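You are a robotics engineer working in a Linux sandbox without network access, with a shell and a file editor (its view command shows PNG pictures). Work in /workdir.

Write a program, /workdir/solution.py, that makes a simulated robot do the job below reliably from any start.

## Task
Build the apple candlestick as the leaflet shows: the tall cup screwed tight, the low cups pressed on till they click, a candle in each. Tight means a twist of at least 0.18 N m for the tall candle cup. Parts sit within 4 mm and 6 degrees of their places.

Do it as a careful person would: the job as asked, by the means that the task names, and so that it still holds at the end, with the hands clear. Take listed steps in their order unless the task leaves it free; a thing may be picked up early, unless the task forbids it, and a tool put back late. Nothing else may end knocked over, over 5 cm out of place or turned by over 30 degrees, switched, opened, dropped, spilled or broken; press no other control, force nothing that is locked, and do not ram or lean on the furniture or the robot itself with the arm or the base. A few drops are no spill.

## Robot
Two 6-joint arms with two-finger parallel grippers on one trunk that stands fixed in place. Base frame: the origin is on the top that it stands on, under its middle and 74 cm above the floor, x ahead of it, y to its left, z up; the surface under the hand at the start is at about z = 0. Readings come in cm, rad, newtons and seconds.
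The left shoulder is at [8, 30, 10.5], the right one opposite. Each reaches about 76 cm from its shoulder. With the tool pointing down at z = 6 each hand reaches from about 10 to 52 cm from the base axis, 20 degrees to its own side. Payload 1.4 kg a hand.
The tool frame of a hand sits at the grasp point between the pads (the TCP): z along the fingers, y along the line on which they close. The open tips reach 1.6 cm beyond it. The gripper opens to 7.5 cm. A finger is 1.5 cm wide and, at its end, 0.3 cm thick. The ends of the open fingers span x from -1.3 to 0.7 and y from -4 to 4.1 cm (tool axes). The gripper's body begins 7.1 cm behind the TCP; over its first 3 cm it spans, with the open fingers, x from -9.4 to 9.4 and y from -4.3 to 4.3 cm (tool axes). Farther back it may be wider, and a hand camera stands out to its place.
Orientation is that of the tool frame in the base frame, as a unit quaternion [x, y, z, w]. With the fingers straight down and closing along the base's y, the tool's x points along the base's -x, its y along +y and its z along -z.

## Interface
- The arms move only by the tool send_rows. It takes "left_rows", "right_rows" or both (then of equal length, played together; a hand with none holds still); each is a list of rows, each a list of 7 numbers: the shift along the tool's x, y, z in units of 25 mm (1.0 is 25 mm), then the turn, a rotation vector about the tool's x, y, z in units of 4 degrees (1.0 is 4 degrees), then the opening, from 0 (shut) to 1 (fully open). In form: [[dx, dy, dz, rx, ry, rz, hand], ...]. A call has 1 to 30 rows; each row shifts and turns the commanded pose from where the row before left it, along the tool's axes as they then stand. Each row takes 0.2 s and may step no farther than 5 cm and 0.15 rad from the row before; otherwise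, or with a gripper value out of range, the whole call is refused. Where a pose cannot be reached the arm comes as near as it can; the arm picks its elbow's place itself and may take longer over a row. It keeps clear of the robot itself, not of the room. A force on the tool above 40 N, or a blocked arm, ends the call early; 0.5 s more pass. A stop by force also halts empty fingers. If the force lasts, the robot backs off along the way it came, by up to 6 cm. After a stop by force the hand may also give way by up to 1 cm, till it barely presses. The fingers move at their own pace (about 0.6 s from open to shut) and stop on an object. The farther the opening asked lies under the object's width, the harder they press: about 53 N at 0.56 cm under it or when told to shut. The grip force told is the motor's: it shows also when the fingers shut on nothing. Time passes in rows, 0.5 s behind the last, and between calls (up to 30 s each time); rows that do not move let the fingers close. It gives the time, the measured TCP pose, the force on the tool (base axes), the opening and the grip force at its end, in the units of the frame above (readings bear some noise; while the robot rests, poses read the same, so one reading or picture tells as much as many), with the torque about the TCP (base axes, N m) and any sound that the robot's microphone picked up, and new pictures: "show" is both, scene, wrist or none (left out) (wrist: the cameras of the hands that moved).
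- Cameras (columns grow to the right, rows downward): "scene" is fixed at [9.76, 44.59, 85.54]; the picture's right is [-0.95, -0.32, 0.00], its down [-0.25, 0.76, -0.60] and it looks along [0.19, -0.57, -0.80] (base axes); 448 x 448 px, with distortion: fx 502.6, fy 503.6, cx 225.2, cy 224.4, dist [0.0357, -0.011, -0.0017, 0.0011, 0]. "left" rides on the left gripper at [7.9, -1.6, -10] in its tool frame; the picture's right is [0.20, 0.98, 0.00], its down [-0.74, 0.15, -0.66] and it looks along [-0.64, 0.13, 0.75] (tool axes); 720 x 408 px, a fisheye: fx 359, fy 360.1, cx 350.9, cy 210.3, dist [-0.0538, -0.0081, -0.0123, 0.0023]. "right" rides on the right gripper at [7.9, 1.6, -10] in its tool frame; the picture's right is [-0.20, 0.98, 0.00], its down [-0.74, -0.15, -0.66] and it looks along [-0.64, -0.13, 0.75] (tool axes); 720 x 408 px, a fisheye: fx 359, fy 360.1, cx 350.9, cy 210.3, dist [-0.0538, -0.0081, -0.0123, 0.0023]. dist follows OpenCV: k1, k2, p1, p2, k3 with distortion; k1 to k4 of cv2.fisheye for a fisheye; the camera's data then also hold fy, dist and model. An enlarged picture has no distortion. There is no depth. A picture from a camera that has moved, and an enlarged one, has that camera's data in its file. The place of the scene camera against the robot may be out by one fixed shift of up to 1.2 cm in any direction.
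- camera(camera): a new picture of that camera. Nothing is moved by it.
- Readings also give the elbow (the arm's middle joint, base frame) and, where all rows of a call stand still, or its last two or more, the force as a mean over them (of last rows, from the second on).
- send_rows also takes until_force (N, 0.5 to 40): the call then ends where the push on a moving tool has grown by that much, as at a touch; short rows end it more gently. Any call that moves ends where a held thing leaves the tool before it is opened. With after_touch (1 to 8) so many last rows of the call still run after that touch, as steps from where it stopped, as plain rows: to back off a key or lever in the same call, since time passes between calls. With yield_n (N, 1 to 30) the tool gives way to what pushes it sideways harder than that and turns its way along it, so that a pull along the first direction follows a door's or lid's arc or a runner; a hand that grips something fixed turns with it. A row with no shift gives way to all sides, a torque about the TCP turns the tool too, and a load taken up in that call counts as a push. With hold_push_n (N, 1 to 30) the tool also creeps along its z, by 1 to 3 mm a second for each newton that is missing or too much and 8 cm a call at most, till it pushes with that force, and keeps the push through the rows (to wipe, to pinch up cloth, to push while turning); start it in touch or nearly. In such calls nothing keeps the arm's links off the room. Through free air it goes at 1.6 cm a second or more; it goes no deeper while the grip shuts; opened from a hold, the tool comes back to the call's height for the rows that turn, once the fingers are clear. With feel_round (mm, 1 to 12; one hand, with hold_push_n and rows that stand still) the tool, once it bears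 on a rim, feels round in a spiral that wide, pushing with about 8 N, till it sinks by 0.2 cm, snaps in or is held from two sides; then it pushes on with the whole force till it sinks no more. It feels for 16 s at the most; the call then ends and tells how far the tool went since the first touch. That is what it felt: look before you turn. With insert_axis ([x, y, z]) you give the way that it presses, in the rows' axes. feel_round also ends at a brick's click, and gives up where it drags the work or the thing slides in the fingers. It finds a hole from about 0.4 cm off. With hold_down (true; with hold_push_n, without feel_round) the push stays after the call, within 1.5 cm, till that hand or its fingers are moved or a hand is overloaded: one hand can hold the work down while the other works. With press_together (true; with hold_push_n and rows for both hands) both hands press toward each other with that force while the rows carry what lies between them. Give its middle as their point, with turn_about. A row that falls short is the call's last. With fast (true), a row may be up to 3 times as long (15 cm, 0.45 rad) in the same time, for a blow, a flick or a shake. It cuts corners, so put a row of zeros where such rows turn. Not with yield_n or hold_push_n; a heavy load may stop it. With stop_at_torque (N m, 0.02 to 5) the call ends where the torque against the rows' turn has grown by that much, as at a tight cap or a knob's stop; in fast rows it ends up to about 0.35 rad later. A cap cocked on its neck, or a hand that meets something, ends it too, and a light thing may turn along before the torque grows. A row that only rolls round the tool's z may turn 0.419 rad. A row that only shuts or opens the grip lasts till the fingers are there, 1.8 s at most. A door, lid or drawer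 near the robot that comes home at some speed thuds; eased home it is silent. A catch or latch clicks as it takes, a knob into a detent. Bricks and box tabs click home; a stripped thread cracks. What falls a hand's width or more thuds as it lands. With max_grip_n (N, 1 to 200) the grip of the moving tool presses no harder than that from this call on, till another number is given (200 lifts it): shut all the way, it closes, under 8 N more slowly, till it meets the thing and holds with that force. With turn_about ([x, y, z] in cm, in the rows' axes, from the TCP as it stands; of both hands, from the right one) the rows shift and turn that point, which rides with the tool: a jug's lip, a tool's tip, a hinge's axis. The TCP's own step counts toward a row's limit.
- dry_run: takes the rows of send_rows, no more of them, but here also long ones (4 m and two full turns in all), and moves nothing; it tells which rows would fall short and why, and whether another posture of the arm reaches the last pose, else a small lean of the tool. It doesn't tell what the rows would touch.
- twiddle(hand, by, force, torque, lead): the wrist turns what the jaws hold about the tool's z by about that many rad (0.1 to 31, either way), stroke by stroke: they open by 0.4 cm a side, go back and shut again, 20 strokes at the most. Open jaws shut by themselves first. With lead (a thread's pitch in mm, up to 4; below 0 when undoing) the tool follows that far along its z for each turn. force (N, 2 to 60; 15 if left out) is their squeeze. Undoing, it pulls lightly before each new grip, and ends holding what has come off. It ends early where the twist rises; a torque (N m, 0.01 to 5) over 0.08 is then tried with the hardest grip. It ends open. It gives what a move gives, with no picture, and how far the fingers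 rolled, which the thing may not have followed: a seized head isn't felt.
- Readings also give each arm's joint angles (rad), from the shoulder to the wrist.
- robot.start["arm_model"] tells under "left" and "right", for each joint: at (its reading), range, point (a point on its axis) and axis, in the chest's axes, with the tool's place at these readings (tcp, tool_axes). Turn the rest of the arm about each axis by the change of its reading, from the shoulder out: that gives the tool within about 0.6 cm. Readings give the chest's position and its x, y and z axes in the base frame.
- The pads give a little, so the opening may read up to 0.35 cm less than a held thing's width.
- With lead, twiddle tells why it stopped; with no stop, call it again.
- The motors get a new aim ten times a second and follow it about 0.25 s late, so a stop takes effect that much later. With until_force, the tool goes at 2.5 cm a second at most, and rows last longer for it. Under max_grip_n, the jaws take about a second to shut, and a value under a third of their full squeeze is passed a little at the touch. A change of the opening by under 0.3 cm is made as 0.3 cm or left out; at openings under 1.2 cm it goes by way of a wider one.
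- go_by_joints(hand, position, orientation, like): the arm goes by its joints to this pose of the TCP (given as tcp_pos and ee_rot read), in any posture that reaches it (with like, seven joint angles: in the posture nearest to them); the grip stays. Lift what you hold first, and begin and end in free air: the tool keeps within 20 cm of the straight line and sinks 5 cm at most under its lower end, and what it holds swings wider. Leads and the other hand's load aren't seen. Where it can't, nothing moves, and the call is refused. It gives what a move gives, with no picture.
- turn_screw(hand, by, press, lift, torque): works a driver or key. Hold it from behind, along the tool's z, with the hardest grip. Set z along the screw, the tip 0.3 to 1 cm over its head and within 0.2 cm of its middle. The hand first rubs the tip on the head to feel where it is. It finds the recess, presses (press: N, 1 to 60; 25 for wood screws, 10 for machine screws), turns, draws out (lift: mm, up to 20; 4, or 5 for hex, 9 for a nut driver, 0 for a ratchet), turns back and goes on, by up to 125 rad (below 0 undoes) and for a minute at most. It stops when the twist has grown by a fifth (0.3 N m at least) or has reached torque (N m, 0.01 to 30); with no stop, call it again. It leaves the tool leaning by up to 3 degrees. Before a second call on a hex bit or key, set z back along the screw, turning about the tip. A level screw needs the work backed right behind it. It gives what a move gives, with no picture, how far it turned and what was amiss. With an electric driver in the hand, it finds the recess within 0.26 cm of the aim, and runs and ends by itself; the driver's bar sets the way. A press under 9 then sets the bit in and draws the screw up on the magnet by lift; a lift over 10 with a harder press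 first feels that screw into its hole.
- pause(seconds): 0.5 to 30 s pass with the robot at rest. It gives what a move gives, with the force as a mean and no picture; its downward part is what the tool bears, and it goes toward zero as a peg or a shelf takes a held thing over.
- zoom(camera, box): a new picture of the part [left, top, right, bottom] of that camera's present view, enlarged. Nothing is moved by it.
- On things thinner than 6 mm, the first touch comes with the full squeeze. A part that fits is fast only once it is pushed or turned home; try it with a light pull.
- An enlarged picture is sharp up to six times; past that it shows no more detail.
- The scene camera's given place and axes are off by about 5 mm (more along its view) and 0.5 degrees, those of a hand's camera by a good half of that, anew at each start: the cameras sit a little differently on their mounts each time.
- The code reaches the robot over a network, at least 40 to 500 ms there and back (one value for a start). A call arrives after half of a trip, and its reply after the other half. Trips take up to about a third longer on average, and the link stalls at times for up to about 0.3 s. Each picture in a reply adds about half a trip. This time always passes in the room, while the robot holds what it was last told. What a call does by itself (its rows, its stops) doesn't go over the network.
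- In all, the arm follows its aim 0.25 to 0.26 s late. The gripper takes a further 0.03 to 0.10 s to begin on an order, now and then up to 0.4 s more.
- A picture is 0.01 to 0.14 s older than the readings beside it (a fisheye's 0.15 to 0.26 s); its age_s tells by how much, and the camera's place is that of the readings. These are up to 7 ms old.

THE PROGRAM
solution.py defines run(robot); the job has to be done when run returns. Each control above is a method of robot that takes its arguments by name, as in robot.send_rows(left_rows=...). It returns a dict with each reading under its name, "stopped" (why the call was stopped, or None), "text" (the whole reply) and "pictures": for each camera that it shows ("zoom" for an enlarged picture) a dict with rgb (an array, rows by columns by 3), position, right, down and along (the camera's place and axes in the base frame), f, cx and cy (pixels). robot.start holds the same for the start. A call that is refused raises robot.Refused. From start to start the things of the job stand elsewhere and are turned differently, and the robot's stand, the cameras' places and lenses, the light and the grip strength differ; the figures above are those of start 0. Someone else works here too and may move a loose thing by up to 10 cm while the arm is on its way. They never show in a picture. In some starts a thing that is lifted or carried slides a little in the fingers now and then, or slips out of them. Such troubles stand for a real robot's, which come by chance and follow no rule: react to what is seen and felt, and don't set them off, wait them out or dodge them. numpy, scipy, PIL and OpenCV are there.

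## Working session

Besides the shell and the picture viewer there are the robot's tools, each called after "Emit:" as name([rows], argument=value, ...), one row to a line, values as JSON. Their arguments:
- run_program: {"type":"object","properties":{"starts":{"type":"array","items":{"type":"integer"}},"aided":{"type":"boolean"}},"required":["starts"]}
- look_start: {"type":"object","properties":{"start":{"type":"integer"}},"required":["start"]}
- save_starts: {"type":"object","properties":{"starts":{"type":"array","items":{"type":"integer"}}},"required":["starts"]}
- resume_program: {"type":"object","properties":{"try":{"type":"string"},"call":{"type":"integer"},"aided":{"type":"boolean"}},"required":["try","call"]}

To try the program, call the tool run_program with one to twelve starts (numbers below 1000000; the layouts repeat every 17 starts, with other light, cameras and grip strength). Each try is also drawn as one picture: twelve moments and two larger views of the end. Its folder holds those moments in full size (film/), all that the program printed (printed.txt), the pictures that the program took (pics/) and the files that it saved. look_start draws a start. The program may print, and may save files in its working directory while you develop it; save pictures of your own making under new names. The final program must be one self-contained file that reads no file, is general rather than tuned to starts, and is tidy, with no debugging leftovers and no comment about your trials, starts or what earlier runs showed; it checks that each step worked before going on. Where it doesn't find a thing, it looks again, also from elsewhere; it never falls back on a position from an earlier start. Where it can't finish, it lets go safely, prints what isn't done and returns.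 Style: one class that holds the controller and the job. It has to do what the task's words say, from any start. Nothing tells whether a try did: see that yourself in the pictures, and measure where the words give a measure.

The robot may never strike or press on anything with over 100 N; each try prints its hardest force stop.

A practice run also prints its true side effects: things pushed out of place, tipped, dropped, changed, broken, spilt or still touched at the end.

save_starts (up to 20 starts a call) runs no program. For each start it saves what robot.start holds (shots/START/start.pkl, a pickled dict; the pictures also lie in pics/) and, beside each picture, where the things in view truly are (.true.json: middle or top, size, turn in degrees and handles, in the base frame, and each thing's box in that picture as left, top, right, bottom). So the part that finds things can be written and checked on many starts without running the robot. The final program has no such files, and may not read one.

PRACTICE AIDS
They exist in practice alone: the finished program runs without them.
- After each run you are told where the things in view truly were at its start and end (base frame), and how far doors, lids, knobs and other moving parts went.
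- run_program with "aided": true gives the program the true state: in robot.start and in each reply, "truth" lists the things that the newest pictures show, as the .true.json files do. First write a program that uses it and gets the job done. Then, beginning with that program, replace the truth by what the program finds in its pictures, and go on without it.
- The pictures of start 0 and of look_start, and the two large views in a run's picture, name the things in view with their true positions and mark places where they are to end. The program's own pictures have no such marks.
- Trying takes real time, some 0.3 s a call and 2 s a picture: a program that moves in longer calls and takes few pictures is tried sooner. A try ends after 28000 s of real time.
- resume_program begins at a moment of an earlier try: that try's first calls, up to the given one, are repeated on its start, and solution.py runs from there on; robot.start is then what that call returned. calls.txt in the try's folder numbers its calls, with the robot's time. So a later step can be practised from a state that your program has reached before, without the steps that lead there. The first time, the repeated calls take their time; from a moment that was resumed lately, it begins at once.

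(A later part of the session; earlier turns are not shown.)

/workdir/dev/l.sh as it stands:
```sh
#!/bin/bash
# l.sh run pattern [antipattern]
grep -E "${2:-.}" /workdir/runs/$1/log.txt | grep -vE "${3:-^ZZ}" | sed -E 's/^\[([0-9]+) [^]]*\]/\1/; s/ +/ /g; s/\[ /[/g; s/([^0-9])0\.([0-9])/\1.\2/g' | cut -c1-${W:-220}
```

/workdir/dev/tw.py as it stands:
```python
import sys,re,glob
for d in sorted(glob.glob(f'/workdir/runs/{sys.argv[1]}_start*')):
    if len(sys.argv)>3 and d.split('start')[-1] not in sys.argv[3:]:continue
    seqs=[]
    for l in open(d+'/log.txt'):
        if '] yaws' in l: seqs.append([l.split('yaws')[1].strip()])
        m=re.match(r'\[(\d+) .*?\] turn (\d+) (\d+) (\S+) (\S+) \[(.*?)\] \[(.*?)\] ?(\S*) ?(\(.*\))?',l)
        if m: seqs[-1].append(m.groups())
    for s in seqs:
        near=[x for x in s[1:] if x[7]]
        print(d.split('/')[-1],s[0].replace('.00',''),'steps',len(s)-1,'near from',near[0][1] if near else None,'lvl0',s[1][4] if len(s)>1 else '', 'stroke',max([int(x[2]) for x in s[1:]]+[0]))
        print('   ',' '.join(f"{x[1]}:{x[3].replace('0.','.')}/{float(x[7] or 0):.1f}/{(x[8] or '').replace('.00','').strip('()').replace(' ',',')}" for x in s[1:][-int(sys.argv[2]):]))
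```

Emit:
run_program(starts=[35,36,38,42,43,46,48,49])

```text
start 35: the program ran to its end; ended at 2787 s after 1227 calls; force stops 0; side effects: none; picture: runs/028_start35/film.png
truly, at the start (base frame, cm): candlestick foot middle [38.0, -3.0, 9.1], turned -90.0 degrees; red apple bead middle [27.8, 24.4, 3.5], turned 93.0 degrees; long candle arm middle [44.5, 17.0, 2.5], turned -90.0 degrees; yellow apple bead middle [23.2, 10.9, 3.5], turned -153.0 degrees; short candle arm middle [37.5, 17.0, 2.5], turned -90.0 degrees; short candle middle [38.5, -17.0, 6.2], turned -90.0 degrees; short candle middle [38.5, -22.5, 6.2], turned -90.0 degrees; short candle middle [38.5, -28.0, 6.2], turned -94.0 degrees; short candle middle [44.5, -19.7, 6.2], turned -90.0 degrees; short candle middle [44.5, -25.2, 6.2], turned -90.0 degrees; tall candle cup middle [24.6, -30.9, 2.9], turned 57.0 degrees; low candle cup middle [33.0, -14.5, 2.9], turned -90.0 degrees; low candle cup middle [33.0, -21.5, 2.9], turned -90.0 degrees; low candle cup middle [26.8, -17.2, 2.9], turned -54.0 degrees; low candle cup middle [25.9, -8.3, 2.9], turned 136.0 degrees; candlestick work board middle [36.0, -3.0, 1.5], turned -90.0 degrees
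truly, at the end (base frame, cm): candlestick foot middle [37.8, -3.6, 9.1], turned -97.0 degrees; red apple bead middle [37.9, -3.6, 5.7], turned 60.0 degrees; long candle arm middle [37.7, -3.6, 9.2], turned -98.0 degrees; yellow apple bead middle [37.8, -3.5, 11.9], turned 177.0 degrees; short candle arm middle [37.8, -3.6, 15.4], turned -8.0 degrees; short candle middle [31.7, -2.6, 22.2], turned -127.0 degrees; short candle middle [38.9, 5.1, 16.0], turned -131.0 degrees; short candle middle [37.7, -3.6, 23.9], turned -110.0 degrees; short candle middle [36.6, -12.3, 16.0], turned -91.0 degrees; short candle middle [44.0, -4.5, 22.2], turned -73.0 degrees; tall candle cup middle [37.8, -3.6, 18.3], turned -139.0 degrees; low candle cup middle [31.7, -2.7, 17.5], turned -88.0 degrees; low candle cup middle [36.6, -12.3, 11.3], turned -65.0 degrees; low candle cup middle [38.9, 5.1, 11.3], turned -13.0 degrees; low candle cup middle [43.9, -4.5, 17.5], turned 111.0 degrees; candlestick work board middle [36.0, -3.1, 1.5], turned -90.0 degrees

start 36: the program ran to its end; ended at 3512 s after 1272 calls; force stops 0; side effects: none; picture: runs/028_start36/film.png
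truly, at the start (base frame, cm): candlestick foot middle [32.6, 2.0, 9.1], turned -88.0 degrees; red apple bead middle [3.3, 10.9, 2.6], turned -142.0 degrees; long candle arm middle [38.5, 22.2, 2.5], turned -88.0 degrees; yellow apple bead middle [25.3, 17.3, 3.5], turned -14.0 degrees; short candle arm middle [31.5, 22.0, 2.5], turned -88.0 degrees; short candle middle [33.5, -11.9, 6.2], turned -88.0 degrees; short candle middle [33.7, -17.4, 6.2], turned -88.0 degrees; short candle middle [33.9, -22.9, 6.2], turned -88.0 degrees; short candle middle [39.6, -14.5, 6.2], turned -88.0 degrees; short candle middle [39.8, -19.9, 6.2], turned -88.0 degrees; tall candle cup middle [19.9, 1.1, 2.9], turned 149.0 degrees; low candle cup middle [28.0, -9.6, 2.9], turned -88.0 degrees; low candle cup middle [28.2, -16.6, 2.9], turned -88.0 degrees; low candle cup middle [16.8, -24.8, 1.8], turned -101.0 degrees; low candle cup middle [33.0, -31.6, 1.8], turned -171.0 degrees; candlestick work board middle [30.6, 2.0, 1.5], turned -88.0 degrees
truly, at the end (base frame, cm): candlestick foot middle [32.1, 2.5, 9.1], turned -96.0 degrees; red apple bead middle [32.1, 2.5, 5.7], turned 147.0 degrees; long candle arm middle [32.1, 2.5, 9.2], turned -96.0 degrees; yellow apple bead middle [32.1, 2.6, 11.9], turned 6.0 degrees; short candle arm middle [32.1, 2.5, 15.4], turned -7.0 degrees; short candle middle [25.9, 3.3, 22.2], turned -113.0 degrees; short candle middle [32.9, 11.3, 16.0], turned -123.0 degrees; short candle middle [38.3, 1.8, 22.2], turned -105.0 degrees; short candle middle [31.2, -6.3, 16.0], turned -92.0 degrees; short candle middle [32.1, 2.6, 23.9], turned -92.0 degrees; tall candle cup middle [32.1, 2.5, 18.3], turned 94.0 degrees; low candle cup middle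 [31.2, -6.3, 11.3], turned -68.0 degrees; low candle cup middle [32.9, 11.2, 11.3], turned -54.0 degrees; low candle cup middle [25.9, 3.2, 17.5], turned -63.0 degrees; low candle cup middle [38.2, 1.8, 17.5], turned -7.0 degrees; right fifth garden window middle [83.0, 41.8, 22.9], turned to 0.0 degrees (shut 0.0, open 70.0)
truly, parts that move: right fifth garden window turns from 0 (shut) to 70 (open) degrees: 0 at the start, 0 to 0 on the way, 0 at the end

start 38: the program ran to its end; ended at 2639 s after 1177 calls; force stops 0; side effects: none; picture: runs/028_start38/film.png
truly, at the start (base frame, cm): candlestick foot middle [37.8, 3.4, 9.1], turned -89.0 degrees; red apple bead middle [24.2, 34.7, 3.5], turned 37.0 degrees; long candle arm middle [44.0, 23.5, 2.5], turned -89.0 degrees; yellow apple bead middle [25.0, 19.6, 3.5], turned -94.0 degrees; short candle arm middle [37.0, 23.3, 2.5], turned -89.0 degrees; short candle middle [38.5, -10.6, 6.2], turned -89.0 degrees; short candle middle [38.6, -16.1, 6.2], turned -89.0 degrees; short candle middle [38.7, -21.6, 6.2], turned -89.0 degrees; short candle middle [44.5, -13.2, 6.2], turned -89.0 degrees; short candle middle [44.6, -18.7, 6.2], turned -89.0 degrees; tall candle cup middle [26.9, -30.3, 2.4], turned -70.0 degrees; low candle cup middle [33.0, -8.2, 2.9], turned -89.0 degrees; low candle cup middle [33.1, -15.2, 2.9], turned -89.0 degrees; low candle cup middle [27.2, -15.0, 2.9], turned 120.0 degrees; low candle cup middle [21.4, 1.6, 1.7], turned -173.0 degrees; candlestick work board middle [35.8, 3.3, 1.5], turned -89.0 degrees
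truly, at the end (base frame, cm): candlestick foot middle [37.6, 2.8, 9.1], turned -95.0 degrees; red apple bead middle [37.6, 2.9, 5.7], turned -11.0 degrees; long candle arm middle [37.6, 2.8, 9.2], turned -97.0 degrees; yellow apple bead middle [37.6, 2.8, 11.9], turned -113.0 degrees; short candle arm middle [37.6, 2.8, 15.4], turned -7.0 degrees; short candle middle [31.5, 3.6, 22.2], turned -119.0 degrees; short candle middle [38.7, 11.6, 16.0], turned -118.0 degrees; short candle middle [43.8, 2.1, 22.2], turned -95.0 degrees; short candle middle [36.6, -5.9, 16.0], turned -96.0 degrees; short candle middle [37.7, 2.9, 23.9], turned -79.0 degrees; tall candle cup middle [37.6, 2.8, 18.3], turned -125.0 degrees; low candle cup middle [31.5, 3.6, 17.5], turned -96.0 degrees; low candle cup middle [36.6, -5.9, 11.3], turned -84.0 degrees; low candle cup middle [43.8, 2.1, 17.5], turned 147.0 degrees; low candle cup middle [38.7, 11.5, 11.3], turned -113.0 degrees; candlestick work board middle [35.8, 3.3, 1.5], turned -89.0 degrees

start 42: the program ran to its end; ended at 2691 s after 1180 calls; force stops 0; side effects: none; picture: runs/028_start42/film.png
truly, at the start (base frame, cm): candlestick foot middle [38.0, -3.0, 9.1], turned -90.0 degrees; red apple bead middle [25.0, 19.5, 3.5], turned -115.0 degrees; long candle arm middle [44.5, 17.0, 2.5], turned -90.0 degrees; yellow apple bead middle [28.5, 12.0, 3.5], turned -90.0 degrees; short candle arm middle [37.5, 17.0, 2.5], turned -90.0 degrees; short candle middle [38.5, -17.0, 6.2], turned -90.0 degrees; short candle middle [38.5, -22.5, 6.2], turned -90.0 degrees; short candle middle [38.4, -28.3, 6.3], turned -86.0 degrees; short candle middle [44.5, -19.7, 6.2], turned -90.0 degrees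; short candle middle [44.5, -25.2, 6.2], turned -90.0 degrees; tall candle cup middle [25.0, -5.6, 2.9], turned -38.0 degrees; low candle cup middle [33.0, -14.5, 2.9], turned -90.0 degrees; low candle cup middle [33.0, -21.5, 2.9], turned -90.0 degrees; low candle cup middle [27.2, 4.8, 2.9], turned -150.0 degrees; low candle cup middle [20.9, -23.2, 1.7], turned 9.0 degrees; candlestick work board middle [36.0, -3.0, 1.5], turned -90.0 degrees
truly, at the end (base frame, cm): candlestick foot middle [38.0, -3.1, 9.1], turned -93.0 degrees; red apple bead middle [38.0, -3.2, 5.7], turned -119.0 degrees; long candle arm middle [38.0, -3.2, 9.2], turned -93.0 degrees; yellow apple bead middle [37.9, -3.2, 11.9], turned -112.0 degrees; short candle arm middle [38.0, -3.2, 15.4], turned -5.0 degrees; short candle middle [31.8, -2.7, 22.2], turned -134.0 degrees; short candle middle [38.4, 5.6, 16.0], turned -135.0 degrees; short candle middle [44.2, -3.6, 22.2], turned -104.0 degrees; short candle middle [37.5, -12.0, 16.0], turned -106.0 degrees; short candle middle [37.9, -3.2, 23.9], turned -92.0 degrees; tall candle cup middle [38.0, -3.1, 18.3], turned -120.0 degrees; low candle cup middle [44.2, -3.7, 17.5], turned -112.0 degrees; low candle cup middle [31.8, -2.7, 17.5], turned -28.0 degrees; low candle cup middle [37.4, -12.0, 11.3], turned -172.0 degrees; low candle cup middle [38.5, 5.6, 11.3], turned 26.0 degrees; candlestick leaflet middle [62.3, -7.7, 13.3], turned -93.0 degrees

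start 43: the program ran to its end; ended at 3164 s after 1194 calls; force stops 0; side effects: none; picture: runs/028_start43/film.png
truly, at the start (base frame, cm): candlestick foot middle [33.3, -8.3, 9.1], turned -7.0 degrees; red apple bead middle [27.2, 19.4, 3.5], turned 31.0 degrees; long candle arm middle [44.5, 12.0, 2.5], turned -90.0 degrees; yellow apple bead middle [14.0, 7.5, 2.3], turned -156.0 degrees; short candle arm middle [37.5, 12.0, 2.5], turned -90.0 degrees; short candle middle [38.5, -22.0, 6.2], turned -90.0 degrees; short candle middle [38.5, -27.5, 6.2], turned -89.0 degrees; short candle middle [38.5, -33.0, 6.2], turned -90.0 degrees; short candle middle [44.5, -24.7, 6.2], turned -90.0 degrees; short candle middle [44.5, -30.2, 6.2], turned -90.0 degrees; tall candle cup middle [44.0, -35.0, 2.9], turned 125.0 degrees; low candle cup middle [45.8, -17.8, 2.9], turned -68.0 degrees; low candle cup middle [33.1, -28.0, 2.9], turned -13.0 degrees; low candle cup middle [21.8, -33.4, 1.7], turned 82.0 degrees; low candle cup middle [28.9, -20.7, 2.9], turned 38.0 degrees; candlestick work board middle [36.0, -8.0, 1.5], turned -90.0 degrees
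truly, at the end (base frame, cm): candlestick foot middle [33.1, -9.1, 9.1], turned -14.0 degrees; red apple bead middle [33.1, -9.1, 5.7], turned 126.0 degrees; long candle arm middle [33.2, -9.2, 9.2], turned -105.0 degrees; yellow apple bead middle [33.2, -9.2, 11.9], turned 1.0 degrees; short candle arm middle [33.2, -9.1, 15.4], turned -16.0 degrees; short candle middle [27.2, -7.5, 22.2], turned -95.0 degrees; short candle middle [33.2, -9.2, 23.9], turned -102.0 degrees; short candle middle [39.2, -10.8, 22.2], turned -95.0 degrees; short candle middle [31.0, -17.7, 16.0], turned -92.0 degrees; short candle middle [35.4, -0.6, 16.0], turned -106.0 degrees; tall candle cup middle [33.1, -9.1, 18.3], turned -150.0 degrees; low candle cup middle [30.9, -17.7, 11.3], turned -105.0 degrees; low candle cup middle [39.1, -10.9, 17.5], turned 13.0 degrees; low candle cup middle [35.4, -0.6, 11.3], turned -24.0 degrees; low candle cup middle [27.2, -7.4, 17.5], turned -13.0 degrees; candlestick work board middle [36.0, -8.1, 1.5], turned -90.0 degrees

start 46: the program ran to its end; ended at 7688 s after 3283 calls; force stops 0; side effects: none; picture: runs/028_start46/film.png
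truly, at the start (base frame, cm): candlestick foot middle [33.0, -3.0, 9.1], turned -90.0 degrees; red apple bead middle [26.6, 27.4, 3.5], turned 98.0 degrees; long candle arm middle [39.5, 17.0, 2.5], turned -90.0 degrees; yellow apple bead middle [13.4, 17.3, 2.6], turned -99.0 degrees; short candle arm middle [32.5, 17.0, 2.5], turned -90.0 degrees; short candle middle [33.5, -17.0, 6.2], turned -90.0 degrees; short candle middle [33.5, -22.5, 6.2], turned -90.0 degrees; short candle middle [33.5, -28.0, 6.2], turned -90.0 degrees; short candle middle [39.5, -19.7, 6.2], turned -90.0 degrees; short candle middle [39.5, -25.0, 6.2], turned -92.0 degrees; tall candle cup middle [25.3, -27.7, 2.9], turned -163.0 degrees; low candle cup middle [28.0, -14.5, 2.9], turned -90.0 degrees; low candle cup middle [28.0, -21.5, 2.9], turned -90.0 degrees; low candle cup middle [16.8, -31.9, 1.7], turned 27.0 degrees; low candle cup middle [21.9, 1.1, 2.9], turned 38.0 degrees; candlestick work board middle [31.0, -3.0, 1.5], turned -90.0 degrees
truly, at the end (base frame, cm): candlestick foot middle [32.5, -3.8, 9.1], turned -95.0 degrees; red apple bead middle [32.5, -3.9, 5.7], turned 82.0 degrees; long candle arm middle [32.5, -3.8, 9.2], turned -97.0 degrees; yellow apple bead middle [32.5, -3.9, 11.9], turned 80.0 degrees; short candle arm middle [32.5, -3.8, 15.4], turned -7.0 degrees; short candle middle [26.3, -3.0, 22.2], turned -119.0 degrees; short candle middle [32.5, -3.8, 23.9], turned -119.0 degrees; short candle middle [38.6, -4.6, 22.2], turned -94.0 degrees; short candle middle [31.4, -12.6, 16.0], turned -106.0 degrees; short candle middle [33.6, 4.9, 16.0], turned -125.0 degrees; tall candle cup middle [32.5, -3.8, 18.3], turned -142.0 degrees; low candle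 cup middle [33.6, 4.9, 11.3], turned -129.0 degrees; low candle cup middle [26.3, -3.0, 17.5], turned 80.0 degrees; low candle cup middle [38.6, -4.6, 17.5], turned -157.0 degrees; low candle cup middle [31.5, -12.6, 11.3], turned 32.0 degrees; right fifth garden window middle [83.0, 36.8, 22.9], turned to 0.0 degrees (shut 0.0, open 70.0)
truly, parts that move: right fifth garden window turns from 0 (shut) to 70 (open) degrees: 0 at the start, 0 to 0 on the way, 0 at the end

start 48: the program ran to its end; ended at 4929 s after 1925 calls; force stops 0; side effects: none; picture: runs/028_start48/film.png
truly, at the start (base frame, cm): candlestick foot middle [33.0, 7.0, 9.1], turned -90.0 degrees; red apple bead middle [16.0, 37.9, 2.6], turned 11.0 degrees; long candle arm middle [43.4, 6.6, 2.5], turned 89.0 degrees; yellow apple bead middle [10.1, 14.5, 2.3], turned -100.0 degrees; short candle arm middle [32.5, 27.0, 2.5], turned -90.0 degrees; short candle middle [33.5, -7.0, 6.2], turned -90.0 degrees; short candle middle [33.5, -12.5, 6.2], turned -90.0 degrees; short candle middle [33.5, -18.0, 6.2], turned -90.0 degrees; short candle middle [39.5, -9.7, 6.2], turned -90.0 degrees; short candle middle [39.5, -15.2, 6.2], turned -90.0 degrees; tall candle cup middle [35.7, -24.0, 2.9], turned 14.0 degrees; low candle cup middle [28.0, -4.5, 2.9], turned -90.0 degrees; low candle cup middle [28.0, -11.5, 2.9], turned -90.0 degrees; low candle cup middle [16.3, -3.4, 1.8], turned -48.0 degrees; low candle cup middle [16.7, -15.1, 1.7], turned -50.0 degrees; candlestick leaflet middle [57.4, 15.2, 13.3], turned -93.0 degrees
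truly, at the end (base frame, cm): candlestick foot middle [33.6, 6.8, 9.1], turned -95.0 degrees; red apple bead middle [33.5, 6.8, 5.7], turned 104.0 degrees; long candle arm middle [33.6, 6.8, 9.2], turned 84.0 degrees; yellow apple bead middle [33.6, 6.7, 11.9], turned 37.0 degrees; short candle arm middle [33.5, 6.8, 15.4], turned -6.0 degrees; short candle middle [27.3, 7.5, 22.2], turned -106.0 degrees; short candle middle [34.5, 15.6, 16.0], turned -133.0 degrees; short candle middle [33.6, 6.8, 23.9], turned -68.0 degrees; short candle middle [32.6, -2.0, 16.0], turned -71.0 degrees; short candle middle [39.7, 6.1, 22.2], turned -121.0 degrees; tall candle cup middle [33.6, 6.8, 18.3], turned -96.0 degrees; low candle cup middle [32.7, -1.9, 11.3], turned -56.0 degrees; low candle cup middle [34.5, 15.6, 11.3], turned -68.0 degrees; low candle cup middle [27.4, 7.5, 17.5], turned -147.0 degrees; low candle cup middle [39.7, 6.1, 17.5], turned 62.0 degrees; candlestick leaflet middle [57.4, 15.2, 13.3], turned -93.0 degrees
truly, parts that move: left sixth garden window turns from 0 (shut) to 70 (open) degrees: 0 at the start, 0 to 0 on the way, 0 at the end; right sixth garden window turns from 0 (shut) to 70 (open) degrees: 0 at the start, 0 to 0 on the way, 0 at the end

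start 49: the program ran to its end; ended at 3013 s after 1261 calls; force stops 0; side effects: none; picture: runs/028_start49/film.png
truly, at the start (base frame, cm): candlestick foot middle [28.0, -3.0, 9.1], turned -90.0 degrees; red apple bead middle [18.4, 14.9, 3.5], turned -126.0 degrees; long candle arm middle [34.5, 17.0, 2.5], turned -90.0 degrees; yellow apple bead middle [14.7, 4.3, 3.5], turned -26.0 degrees; short candle arm middle [27.5, 17.0, 2.5], turned -90.0 degrees; short candle middle [28.5, -17.0, 6.2], turned -90.0 degrees; short candle middle [28.5, -22.5, 6.2], turned -90.0 degrees; short candle middle [28.5, -28.0, 6.2], turned -90.0 degrees; short candle middle [34.5, -19.7, 6.2], turned -90.0 degrees; short candle middle [34.5, -25.2, 6.2], turned -90.0 degrees; tall candle cup middle [23.8, -33.4, 2.9], turned -6.0 degrees; low candle cup middle [23.0, -14.5, 2.9], turned -90.0 degrees; low candle cup middle [34.3, -13.8, 2.9], turned 164.0 degrees; low candle cup middle [14.8, -8.6, 2.9], turned 120.0 degrees; low candle cup middle [35.0, -32.3, 2.9], turned 22.0 degrees; candlestick leaflet middle [55.0, -8.8, 13.3], turned -97.0 degrees
truly, at the end (base frame, cm): candlestick foot middle [27.8, -2.6, 9.1], turned -93.0 degrees; red apple bead middle [27.8, -2.5, 5.7], turned 177.0 degrees; long candle arm middle [27.8, -2.6, 9.2], turned -94.0 degrees; yellow apple bead middle [27.8, -2.6, 11.9], turned -76.0 degrees; short candle arm middle [27.8, -2.6, 15.4], turned -4.0 degrees; short candle middle [21.7, -2.1, 22.2], turned -109.0 degrees; short candle middle [27.2, -11.4, 16.0], turned -113.0 degrees; short candle middle [28.5, 6.2, 16.0], turned -122.0 degrees; short candle middle [27.9, -2.5, 23.9], turned -68.0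 degrees; short candle middle [34.1, -3.0, 22.2], turned -84.0 degrees; tall candle cup middle [27.8, -2.6, 18.3], turned 171.0 degrees; low candle cup middle [27.2, -11.4, 11.3], turned 179.0 degrees; low candle cup middle [34.0, -3.1, 17.5], turned 159.0 degrees; low candle cup middle [21.7, -2.1, 17.5], turned 10.0 degrees; right fifth garden window middle [78.0, 36.8, 22.9], turned to 0.0 degrees (shut 0.0, open 70.0); candlestick leaflet middle [55.0, -8.8, 13.3], turned -97.0 degrees
truly, parts that move: right fifth garden window turns from 0 (shut) to 70 (open) degrees: 0 at the start, 0 to 0 on the way, 0 at the end
```

```bash
cd /workdir; cp -r src src_028; rm -rf runs/028*/pics; python3 dev/tw.py 028 7 | cut -c1-150; for s in 35 36 38 42 43 46 48 49; do echo "== $s $(tail -1 runs/028_start$s/log.txt)"; W=90 dev/l.sh 028_start$s "raise|TEXT|REFUS|regrip|shove|set down" "snap" | head -14; done
```

```text
028_start35 (None None None) steps 167 near from 1056 lvl0 0.49 stroke 105
    1641:.38/-2.6/None,None,None 1647:.35/-2.7/None,None,None 1653:.12/-2.7/None,None,None 1659:.11/-2.7/None,None,None 1665:.37/-2.8/None,None,None 1
028_start36 (None None None) steps 138 near from 1136 lvl0 0.51 stroke 105
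    1524:.34/-2.4/None,None,None 1530:.21/-3.0/None,None,None 1536:.08/-3.1/None,None,None 1542:.02/-3.1/None,None,None 1548:.23/-3.1/None,None,None 1
028_start38 (None None None) steps 161 near from 1096 lvl0 0.50 stroke 105
    1635:.20/-2.3/None,None,None 1641:.06/-2.2/None,None,None 1647:-.08/-2.2/None,None,None 1653:.22/-2.3/None,None,None 1659:.19/-2.4/None,None,None 
028_start42 (None None None) steps 139 near from 1050 lvl0 0.49 stroke 105
    1476:.07/-0.3/None,None,None 1482:.21/-0.4/None,None,None 1488:.30/-0.4/None,None,None 1494:.41/-0.5/None,None,None 1500:.54/-0.6/None,None,None 1
028_start43 (None None None) steps 155 near from 1096 lvl0 0.50 stroke 105
    1599:.27/-2.9/None,None,None 1605:.18/-3.0/None,None,None 1611:-.05/-3.0/None,None,None 1617:-.16/-6.2/None,None,None 1623:-.07/-6.1/None,None,Non
028_start46 (None None None) steps 170 near from 1076 lvl0 0.49 stroke 105
    1671:.50/-2.2/None,None,None 1677:.41/-2.3/None,None,None 1680:.40/-2.4/None,None,None 1686:.20/-2.5/None,None,None 1692:.27/-2.5/None,None,None 1
028_start48 (None None None) steps 162 near from 1056 lvl0 0.49 stroke 105
    1611:.43/-2.4/None,None,None 1617:.30/-2.6/None,None,None 1623:.20/-2.6/None,None,None 1629:.18/-2.6/None,None,None 1635:.13/-2.6/None,None,None 1
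028_start49 (None None None) steps 128 near from 1146 lvl0 0.52 stroke 90
    1494:.35/-3.1/None,None,None 1500:.23/-3.0/None,None,None 1506:.13/-3.1/None,None,None 1512:.03/-3.2/None,None,None 1518:.28/-3.0/None,None,None 1
== 35 [1227 2787s 4260r] FINISHED
== 36 [1272 3512s 5023r] FINISHED
79 raise no clear way for the left arm
160 TEXT left hand out of reach, approached as far as the arm can: row 8 (row 8: joint 4 a
160 raise the left arm stopped short: out of reach
164 raise the red bead didn't get onto its place
376 set down [.06 .06 .16] [1.5 1.2 2.5]
== 38 [1177 2639s 4072r] FINISHED
== 42 [1180 2691s 3932r] FINISHED
237 TEXT stopped in row 10 (left hand): the held thing left the tool; the commanded pose i
237 raise the left arm stopped short: stopped in row 10 (left hand): the held thing left t
239 raise the short bar isn't where it was
== 43 [1194 3164s 4672r] FINISHED
103 raise no clear way for the left arm
177 set down [-.31 .12 .13] [.7 .4 4.5]
== 46 [3283 7688s 11172r] FINISHED
342 set down [-.13 .26 0. ] [.6 .4 -.4]
379 set down [.03 -.21 .14] [.7 -1.1 2.1]
426 set down [.24 .54 .12] [0. 0. 2.2]
450 raise no clear way for the left arm
458 raise no clear way for the left arm
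465 raise no clear way for the left arm
472 raise no clear way for the left arm
493 set down [-.07 -.18 -.03] [-.9 .8 1.2]
1163 raise the low cup didn't get onto its place
1292 raise the low cup isn't where it was
1543 raise the low cup didn't get onto its place
1638 raise the low cup didn't get onto its place
1734 raise the low cup didn't get onto its place
1743 set down [-.12 -.13 .13] [.3 -1.3 2.3]
== 48 [1925 4929s 6105r] FINISHED
64 shove left [18.33 41.46 2.31] [17.39 34.32 2.31] [-.07 -.4 -.91]
91 shove left [17.1 27.26 2.17] [18.04 34.4 2.17] [-.38 .14 -.91]
121 TEXT left hand out of reach, approached as far as the arm can: row 9 (row 9: the arm w
127 TEXT left hand out of reach, approached as far as the arm can: row 6 (row 6: the arm w
127 raise the left arm stopped short: out of reach
156 set down [.94 1.56 .71] [-.1 0. 1.3]
358 regrip red bead
409 raise the fingers missed the long bar
424 raise the fingers missed the long bar
439 raise the fingers missed the long bar
454 raise the fingers missed the long bar
469 raise the fingers missed the long bar
484 raise the fingers missed the long bar
502 set down [-.02 -.01 -.16] [.4 .4 .7]
== 49 [1261 3013s 4517r] FINISHED
371 set down [.01 -.27 -.03] [-.3 -1.1 1.5]
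```

```bash
cd /workdir; python3 dev/tw.py 028 10 | sed 's/.None,None,None//g; s/.None None None.//' | grep -v steps | cut -c1-200; W=110 dev/l.sh 028_start46 "raise|TEXT|regrip|plan|set down|confirm|SAVED" | awk '$1>=1000' | cut -d' ' -f1-12 | head -50
```

```text
    1623:.73/-0.5 1629:.76/-1.9 1635:.58/-2.6 1641:.38/-2.6 1647:.35/-2.7 1653:.12/-2.7 1659:.11/-2.7 1665:.37/-2.8 1671:.32/-2.8 1677:.42/-6.1
    1506:.57/-1.6 1512:.49/-1.8 1518:.39/-1.9 1524:.34/-2.4 1530:.21/-3.0 1536:.08/-3.1 1542:.02/-3.1 1548:.23/-3.1 1554:.19/-4.1 1560:.23/-8.2
    1617:.75/-1.7 1623:.52/-1.7 1629:.37/-2.2 1635:.20/-2.3 1641:.06/-2.2 1647:-.08/-2.2 1653:.22/-2.3 1659:.19/-2.4 1665:.31/-3.7 1671:.34/-6.6
    1461:-.01/-0.3 1467:.09/-0.3 1470:-.02/-0.3 1476:.07/-0.3 1482:.21/-0.4 1488:.30/-0.4 1494:.41/-0.5 1500:.54/-0.6 1506:.65/-0.6 1512:.64/-3.3
    1581:.22/-2.7 1587:.37/-2.8 1593:.30/-2.9 1599:.27/-2.9 1605:.18/-3.0 1611:-.05/-3.0 1617:-.16/-6.2 1623:-.07/-6.1 1629:.20/-6.2 1635:.39/-9.5
    1653:.21/-2.1 1659:.31/-2.2 1665:.34/-2.3 1671:.50/-2.2 1677:.41/-2.3 1680:.40/-2.4 1686:.20/-2.5 1692:.27/-2.5 1698:.28/-2.6 1704:.29/-5.7
    1593:.25/-2.2 1599:.46/-2.3 1605:.42/-2.3 1611:.43/-2.4 1617:.30/-2.6 1623:.20/-2.6 1629:.18/-2.6 1635:.13/-2.6 1641:.32/-2.9 1647:.33/-7.0
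    1476:.51/-2.1 1482:.51/-2.7 1488:.47/-3.0 1494:.35/-3.1 1500:.23/-3.0 1506:.13/-3.1 1512:.03/-3.2 1518:.28/-3.0 1524:.28/-3.6 1530:.47/-5.5
1036 TEXT heard: snap
1048 confirm low cup .63 .37 [-.07 .07 .03] [.39 1.94 2.9
1048 SAVED low cup
1055 plan low cup left cost 1.91 from [35.17 16.77 2.72] lean
1163 raise the low cup didn't get onto its place
1284 confirm low cup .55 .58 [-.16 1.29 .03] [.48 -.45 .21]
1292 confirm low cup .52 .58 [-.18 1.15 -.08] [-2.44 -.79 -1.6
1292 raise the low cup isn't where it was
1440 plan low cup right cost 2.98 from [26.44 -14.98 2.85] lean
1543 raise the low cup didn't get onto its place
1638 raise the low cup didn't get onto its place
1734 raise the low cup didn't get onto its place
1743 set down [-.12 -.13 .13] [.3 -1.3 2.3]
1764 plan low cup right cost 2.38 from [24.97 7.76 2.9 ]
1811 TEXT heard: snap
1825 confirm low cup .57 .65 [-.02 -.01 .03] [-.1 .51 .85]
1825 SAVED low cup
1830 plan low cup left cost 3.04 from [20.88 .48 2.94] lean
1941 raise the low cup didn't get onto its place
2036 raise the low cup didn't get onto its place
2131 raise the low cup didn't get onto its place
2140 set down [.4 .23 .99] [1.3 .6 -.7]
2163 plan low cup right cost 2.34 from [20.38 -27.39 3. ]
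2202 TEXT heard: snap
2215 confirm low cup .57 .42 [.01 .02 .03] [.09 .68 -1.46]
2215 SAVED low cup
2223 raise the low cup isn't where it was
2238 plan low cup left cost 16.59 from [32.07 6.85 2.66] lean
2346 raise the low cup didn't get onto its place
2440 raise the low cup didn't get onto its place
2534 raise the low cup didn't get onto its place
2545 set down [.45 .37 .56] [-.5 1. -.2]
2566 plan low cup right cost 7.60 from [20.12 -27.99 2.88] lean
2673 raise the low cup didn't get onto its place
2715 TEXT heard: snap
2728 confirm low cup .57 .47 [-.02 .03 .03] [-.26 .22 1.34]
2728 SAVED candle
2728 plan candle right cost 1.26 from [23.28 16.64 6.49] lean 48.00
2784 confirm candle .65 .63 [-.04 .02 .07] [.12 -.06 .74]
2784 SAVED candle
2784 plan candle right cost 1.35 from [27.77 22.47 6.34] lean 54.00
2844 confirm candle .73 .68 [-.03 -0. .1 ] [-.18 -.05 -2.45]
2844 SAVED candle
2844 plan candle right cost 1.32 from [37.96 -25.76 6.12] lean 48.00
2899 confirm candle .67 .67 [-.03 -.01 .03] [-.16 -.14 -5.9 ]
2899 SAVED candle
2899 plan candle right cost 1.31 from [38.07 -20.28 6.11] lean 36.00
2991 confirm candle .69 .66 [-.03 -.03 .01] [.31 -.23 1.33]
2991 SAVED candle
2991 plan candle right cost 1.79 from [32.17 -17.47 6.19] lean 48.00
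```

```bash
cd /workdir; W=190 dev/l.sh 028_start46 "." "settle" | awk '($1>=1055 && $1<=1112)' | head -32; W=160 dev/l.sh 028_start46 "align|calib"; ls runs/028_start46 | grep -E "^v1(0[6-9]|10)[0-9]" | tr '\n' ' '
```

```text
1055 inspect low cup [.8 .8] [.01 -.25 -.05] tilt .81
1055 plan low cup left cost 1.91 from [35.17 16.77 2.72] lean 20.00 to [32.44 4.59 9.47] 3.20 2.70
1058 track (low cup .76 [.76] [186] [-.05 .11 .02] [.64 .09 -.01])
1063 track (low cup .76 [.76] [185] [-.03 -.02 .02] [.06 -.02 .51])
1068 gripped 2.42 2.70
1071 track (low cup .75 [.75] [143] [-.13 .15 -.03] [.26 .17 -.19])
1079 track (low cup .77 [.78 .77 .66] [144 92 21] [.03 -.01 -.03] [-.18 .14 1.53]) (long bar .57 [.69 .61 .38] [92 79 75] [-.09 -.08 -.08] [.16 .31 -.41])
1079 seen [.65 .91 2.2 ] [-.38 -.32 1.71]
1085 track (low cup .71 [.76 .53] [143 40] [-.01 -0. .01] [-.02 -.24 -.02]) (long bar .51 [.63 .38] [74 75] [.04 -.01 .01] [-.01 -.01 -.17])
1085 seen [.08 .64 .47] [.18 -.04 .61]
1091 track (low cup .75 [.76 .67] [143 33] [0. -0. 0.] [-.02 .04 -.01]) (long bar .52 [.67 .36] [81 77] [-.02 .03 -.03] [-0. .01 .05])
1091 seen [.2 .67 .6 ] [.26 .24 .39]
1097 track (low cup .74 [.76 .63] [143 34] [-0. 0. -0.] [-.02 .02 -.01]) (long bar .52 [.69 .36] [73 76] [.02 .02 .01] [.01 -.01 .01])
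1097 seen [.2 .61 .63] [.22 .14 .49]
1098 touch [.18 .59 .04] [1.6 1. 1.4]
1099 touch [.25 .82 .02] [1.5 -.3 1.4]
1100 bear 2 0 [-0. .42 -0. ] [-.12 .43 .2 ] [-1.1 .8 -.4]
1101 bear 2.50 .12 [.1 1.08 .01] [.36 1.13 .78] [.8 -.8 1.1]
1102 bear 3 .22 [.05 .96 .04] [.05 1.31 .39] [2. -1.9 2.5]
1103 bear 3 .30 [-.01 1.01 .02] [.43 1.23 .32] [-.5 1. -.2]
1105 track (low cup .66 [.7 .54] [143 46] [0. 0. -.01] [.1 .05 -.16]) (long bar .52 [.71 .37] [62 78] [-.02 -.05 -.01] [-.02 -0. .11])
1105 seen [.01 1.07 .03] [.52 1.32 .16]
1106 bear 0 .00 [.19 .63 .31] [.1 .31 .18] [.8 0. -.8]
1112 track (low cup .75 [.78 .64] [143 40] [-0. -0. 0.] [-.12 -.06 -.01]) (long bar .53 [.74 .34] [66 79] [.01 .03 .03] [.02 .01 -.02])
1112 seen [.14 .46 .39] [-.15 .18 .37]
58 calib 788 .87 [121 136 51 195 279 175 190 222 228 188 237 138 168 175 107 172 285 231 202 200 234 138 236 174] doubt [[.1 .15 .26 .24 .07 .29]
157 align [.61 .56 .42 .54] [-.15 .34 .2 ] [.24 .12 -1.32]
157 aligned
981 align [.43 .55 .44 .44] [.03 .15 .05] [.53 -.53 -5.83]
981 aligned
1276 align [.59 .59 .44 .51] [-.13 -.09 .08] [-.13 .21 .31]
1276 aligned
3279 align [.67 .53 .59 .52] [.11 -.12 .07] [-.18 .06 -.15]
3279 aligned
v1063.jpg v1071.jpg v1075.jpg v1078.jpg v1079.jpg v1084.jpg v1085.jpg v1090.jpg v1091.jpg v1096.jpg v1097.jpg v1104.jpg v1105.jpg 
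```

```bash
cd /workdir; W=190 dev/l.sh 028_start46 "settle" | awk '($1>=1055 && $1<=1097)' | sed 's/settle//' | tr '\n' ';'; echo; cat > dev/st.py <<'E'
import sys,re,glob,numpy as np
np.set_printoptions(precision=2,suppress=True)
for d in sorted(sum([glob.glob(f'/workdir/runs/{r}_start*') for r in sys.argv[1:]],[])):
    runs=[];last=-9
    for l in open(d+'/log.txt'):
        m=re.match(r'\[(\d+) .*settle \[(.*)\]',l)
        if m:
            if int(m[1])!=last+1:runs.append([])
            last=int(m[1]);runs[-1].append(np.array(m[2].split(),float))
    if runs:print(d[-11:],len(runs),'iters',round(np.mean([len(r) for r in runs]),1),'first',np.mean([r[0] for r in runs],0),'last',np.mean([r[-1] for r in runs],0),'rms',np.sqrt(np.mean([r[-1]**2 for r in runs],0)))
E
python3 dev/st.py 025 028
```

```text
1059  [.74 .8 .75];1060  [.38 .4 .31];1061  [.42 .46 .31];1062  [.39 .38 .32];1064  [.49 .63 .48];1065  [.46 .51 .4 ];1066  [.4 .47 .25];1067  [.42 .46 .24];1080  [.66 .79 -.23];1081  [.36 .66 .03];1082  [.39 .6 .06];1083  [.38 .55 .07];1086  [.32 .55 -0. ];1087  [.38 .62 -.07];1088  [.38 .61 -.05];1089  [.4 .59 .17];1092  [.42 .54 .25];1093  [.41 .51 .25];1094  [.44 .54 .24];1095  [.43 .52 .24];
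025_start17 20 iters 2.0 first [-0.12  0.03 -0.04] last [-0.08 -0.    0.02] rms [0.11 0.07 0.1 ]
025_start22 62 iters 2.4 first [-0.13  0.1  -0.16] last [-0.06  0.04 -0.18] rms [0.11 0.12 0.8 ]
025_start23 32 iters 1.8 first [-0.1  -0.05  0.02] last [-0.05 -0.03  0.02] rms [0.11 0.09 0.13]
025_start24 54 iters 1.9 first [-0.11 -0.    0.03] last [-0.06  0.01  0.02] rms [0.1  0.11 0.23]
025_start27 53 iters 1.7 first [-0.06 -0.04 -0.  ] last [-0.04 -0.03  0.01] rms [0.09 0.09 0.1 ]
025_start28 57 iters 2.1 first [-0.08  0.01 -0.01] last [-0.05 -0.01  0.02] rms [0.1  0.1  0.17]
025_start30 54 iters 2.1 first [ 0.11  0.02 -0.01] last [ 0.05  0.01 -0.02] rms [0.13 0.07 0.12]
025_start33 22 iters 1.7 first [-0.1   0.07 -0.07] last [-0.04  0.03 -0.03] rms [0.12 0.09 0.12]
028_start35 53 iters 2.1 first [-0.06 -0.   -0.03] last [-0.02 -0.   -0.  ] rms [0.11 0.09 0.14]
028_start36 56 iters 2.0 first [ 0.05 -0.05  0.08] last [ 0.04 -0.02  0.08] rms [0.1  0.1  0.38]
028_start38 51 iters 1.7 first [-0.01  0.01 -0.02] last [ 0.    0.01 -0.04] rms [0.07 0.09 0.13]
028_start42 52 iters 2.2 first [-0.04 -0.08 -0.02] last [-0.01 -0.04  0.  ] rms [0.08 0.11 0.14]
028_start43 49 iters 1.8 first [ 0.03 -0.03 -0.04] last [ 0.03 -0.01 -0.02] rms [0.1  0.09 0.16]
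028_start46 213 iters 3.5 first [0.11 0.38 0.27] last [0.12 0.33 0.26] rms [0.25 0.44 0.6 ]
028_start48 106 iters 2.6 first [0.43 0.48 0.47] last [0.39 0.46 0.41] rms [0.63 0.81 0.67]
028_start49 52 iters 2.1 first [ 0.14 -0.01  0.  ] last [ 0.07  0.   -0.  ] rms [0.12 0.09 0.1 ]
```

```bash
cd /workdir; for s in 46 48; do W=60 dev/l.sh 028_start$s "settle|plan|TEXT|REFUS|shove" "snap" | awk '{ if ($2=="settle") { if ($1!=last+1) printf "%s %s %s %s; ", $1,$3,$4,$5; last=$1 } else printf "\n%s %s %s %s %s | ", $1,$2,$3,$4,$5 }' | cut -c1-200 | head -19; echo; done
```

```text
64 plan red bead left | 69 [.1 .1 .11]; 71 [-.04 .03 -.15]; 86 [-.1 .2 .09]; 105 [-.07 .12 -.1; 122 [.01 -.06 -.11]; 
163 plan long bar left | 167 [-.01 .07 -.15]; 169 [-.03 .09 .06]; 181 [-.04 .27 .09]; 187 [-.06 0. .07]; 
218 plan yellow bead left | 223 [.12 -0. .07]; 225 [.14 .01 -.04]; 239 [0. .02 .14]; 
259 plan short bar left | 266 [-.04 0. -.18]; 268 [-.07 .16 -.18]; 284 [-.06 -.06 -.1; 295 [-.12 .07 .17]; 
323 plan low cup left | 329 [.24 .01 -.02]; 331 [.12 .23 -.05]; 340 [-.15 .29 -.3; 
365 plan candle right cost | 369 [.06 -.09 .45]; 371 [.1 .04 -.11]; 378 [-.17 -.13 .38]; 
402 plan low cup left | 408 [.22 .08 .07]; 410 [.6 .39 .91]; 422 [.42 .82 .43]; 
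448 plan tall cup left | 
456 plan tall cup left | 
463 plan tall cup left | 
470 plan tall cup left | 
477 plan candle right cost | 481 [-.01 -.07 .24]; 483 [.07 -.13 .03]; 491 [-.09 -.28 .49]; 
516 plan tall cup right | 520 [.17 -.21 .17]; 522 [.09 -.07 -.03]; 537 [.08 -.36 -.16]; 543 [-.13 -.13 -.11]; 
995 plan low cup right | 1002 [.01 -.08 .16]; 1004 [-.01 -.01 .11]; 1018 [-.17 .03 -0.; 
1055 plan low cup left | 1059 [.74 .8 .75]; 1064 [.49 .63 .48]; 1080 [.66 .79 -.23]; 1086 [.32 .55 -0.; 1092 [.42 .54 .25]; 1107 [.33 .43 -.09]; 1113 [.29 .41 .01]; 1119 [.18 .55 .02]; 1134 [.23 .48 -
1440 plan low cup right | 1444 [-.07 -.12 -.07]; 1446 [-.05 0. -.07]; 1460 [.45 .18 2.08]; 1466 [.53 .16 2.21]; 1472 [.59 .22 2.2; 1487 [.17 -.13 2.14]; 1493 [.22 -.12 2.14]; 1499 [.23 .04 2.19]; 1514
1764 plan low cup right | 1771 [-.19 -.18 .21]; 1773 [.1 -.34 -.08]; 1789 [-.06 -.05 .39]; 1795 [.02 -.17 .13]; 
1830 plan low cup left | 1835 [.61 .62 .57]; 1840 [.31 .29 .35]; 1858 [.62 .8 -1.17]; 1864 [.37 .05 .54]; 1870 [.22 .47 .06]; 1885 [.2 .42 .03]; 1891 [.32 .34 .33]; 1897 [.32 .21 .36]; 1912 [.23 .55 .


64 shove left [18.33 41.46 | 
91 shove left [17.1 27.26 | 
116 plan red bead left | 
121 TEXT left hand out | 121 [.31 -.1 .57]; 123 [.31 -.06 .53]; 
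127 TEXT left hand out | 
135 plan red bead left | 139 [.16 .11 -.02]; 141 [.67 1.41 1.25]; 151 [1.07 1.7 1.1; 
177 plan red bead left | 181 [1.13 1.85 1.32]; 186 [.83 1.63 .7; 203 [.84 1.47 -.01]; 209 [.57 1.34 .38]; 215 [.7 1.32 .66]; 230 [.58 1.27 .3; 236 [.57 1.31 .52]; 242 [.58 1.39 .49]; 275 [.6 1.31 .5; 
391 plan long bar left | 398 [1.39 1.71 1.46]; 403 [1.29 1.44 1.44]; 
409 plan long bar left | 413 [1.45 1.53 1.64]; 418 [1.29 1.52 1.43]; 
424 plan long bar left | 428 [1.38 1.59 1.43]; 433 [1.2 1.43 1.43]; 
439 plan long bar left | 443 [1.44 1.59 1.66]; 448 [1.17 1.36 1.37]; 
454 plan long bar left | 458 [1.34 1.61 1.47]; 463 [1.09 1.35 1.33]; 
469 plan long bar left | 473 [1.29 1.48 1.51]; 478 [1.1 1.33 1.29]; 
484 plan long bar right | 491 [.19 -.23 .14]; 493 [.1 -.11 -.04]; 501 [.02 -0. -.16]; 
519 plan long bar right | 523 [-.02 -.07 -.11]; 525 [.12 .05 -.02]; 541 [.16 -.25 -.26]; 547 [-.02 -.09 .33]; 
582 plan yellow bead right | 
589 TEXT right hand out | 
598 plan yellow bead right | 
```

```bash
cd /workdir; grep -h "out of reach," runs/028*/log.txt | sed -E 's/^\[([0-9]+) [^]]*\]/\1/; s/out of reach, approached as far as the arm can//' | cut -c1-330 | head -6; W=120 dev/l.sh 028_start48 "plan|raise|inspect|shove" | awk '$1<200 || $1>575' | head -22; grep -rhE "joints allow|times; it has" runs/0[01]*/{printed,log}.txt 2>/dev/null | cut -c1-250 | sed -E 's/[0-9.]+/N/g' | sort | uniq -c | sort -rn | head -4; W=120 dev/l.sh 028_start36 "plan|raise|gripped|seen|touch" | awk '$1<200' | head -24
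```

```text
160   TEXT left hand : row 8 (row 8: joint 4 at its end (1 is at the shoulder); short by 0.5 cm and 0.017 rad)
121   TEXT left hand : row 9 (row 9: the arm would meet the robot's body; short by 0.3 cm and 0.0 rad)
127   TEXT left hand : row 6 (row 6: the arm would meet the robot's body; short by 0.3 cm and 0.0 rad)
589   TEXT right hand : row 7 (row 7: the arm would meet the robot's body; short by 0.3 cm and 0.0 rad)
605   TEXT right hand : row 5 (row 5: the arm would meet the robot's body; short by 0.4 cm and 0.0 rad)
620   TEXT right hand : row 5 (row 5: the arm would meet the robot's body; short by 0.4 cm and 0.0 rad)
64 inspect red bead [.79 .68] [.15 -.17 .2 ] tilt 44.61
64 shove left [18.33 41.46 2.31] [17.39 34.32 2.31] [-.07 -.4 -.91]
91 inspect red bead [.74 .63] [-.2 .05 .12] tilt 81.29
91 shove left [17.1 27.26 2.17] [18.04 34.4 2.17] [-.38 .14 -.91]
116 inspect red bead [.76 .69] [0. -.06 .21] tilt 80.56
116 plan red bead left cost 11.91 from [15. 36.79 2.75] lean 90.00 to [23.5 14.75 4.31] 3.20 5.40
127 raise the left arm stopped short: out of reach
135 inspect red bead [.72 .74] [.1 -.03 -.03] tilt 81.39
135 plan red bead left cost 12.91 from [14.91 36.73 2.64] lean 96.00 to [23.5 14.75 4.31] 3.20 5.40
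177 inspect red bead [.89 .87] [.14 -.05 -.08] tilt 102.78
177 plan red bead left cost 3.23 from [23.03 18.88 3.8 ] lean 54.00 to [33.4 5.95 3.42] 3.20 5.40
582 inspect yellow bead [.83 .88] [.16 .04 -0. ] tilt 178.75
582 plan yellow bead right cost 10.67 from [11. 14.54 2.14] lean 150.00 to [23.5 16.25 4.31] 3.20 5.40
589 raise the right arm stopped short: out of reach
598 inspect yellow bead [.85 .86] [.55 -.01 -.15] tilt 178.68
598 plan yellow bead right cost 11.58 from [10.98 14.51 2.12] lean 150.00 to [23.5 16.25 4.31] 3.20 5.40
605 raise the right arm stopped short: out of reach
614 inspect yellow bead [.85 .86] [.54 .04 -.17] tilt 178.58
614 plan yellow bead right cost 12.22 from [11.01 14.54 2.1 ] lean 150.00 to [23.5 16.25 4.31] 3.20 5.40
620 raise the right arm stopped short: out of reach
629 inspect yellow bead [.85 .87] [.57 .02 -.14] tilt 178.64
629 plan yellow bead right cost 12.57 from [11.01 14.54 2.1 ] lean 150.00 to [21.91 -30.91 3.11] 3.20 5.40
      3 {'position': array([-N, -N,  N]), 'right': array([ N, -N,  N    ]), 'down': array([-N, -N, -N]), 'along': array([ N ,  N, -N]), 'f': N, 'cx': N, 'cy': N, 'age_s': N, 'rgb': (N, N
      3 {'position': array([-N, -N,  N]), 'right': array([ N, -N,  N    ]), 'down': array([-N, -N, -N]), 'along': array([ N ,  N, -N]), 'f': N, 'cx': -N, 'cy': N, 'age_s': N, 'rgb': (N, N
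      3 right joints allow a turn about the tool's z of: [N, -N]
      2 {'position': array([-N, -N,  N]), 'right': array([ N, -N,  N    ]), 'down': array([-N, -N, -N]), 'along': array([ N ,  N, -N]), 'f': N, 'cx': N, 'cy': N, 'age_s': N, 'rgb': (N, N,
64 plan red bead left cost 7.11 from [3.22 10.78 2.62] lean 54.00 to [32.52 .99 5.5 ] 3.20 5.40
76 gripped 5.17 5.40
79 raise no clear way for the left arm
92 seen [-.07 -.15 3.54] [.59 .42 -3.5 ]
98 seen [-.24 -.08 1.74] [.7 .04 .09]
104 seen [-.2 -.13 1.84] [.01 1.35 .37]
110 seen [-.07 .07 1.66] [.5 1.23 .53]
111 touch [-.16 -.07 1.15] [.3 .3 -.1]
112 touch [-.16 -.07 .85] [.8 .1 -.2]
160 raise the left arm stopped short: out of reach
164 raise the red bead didn't get onto its place
176 seen [-.23 .04 1.15] [-1.93 .3 .96]
181 seen [-.01 .22 .59] [1.16 -.41 .03]
185 seen [-.06 -.01 .37] [.11 .5 -.27]
186 touch [.04 .11 -.19] [.7 .4 0. ]
```

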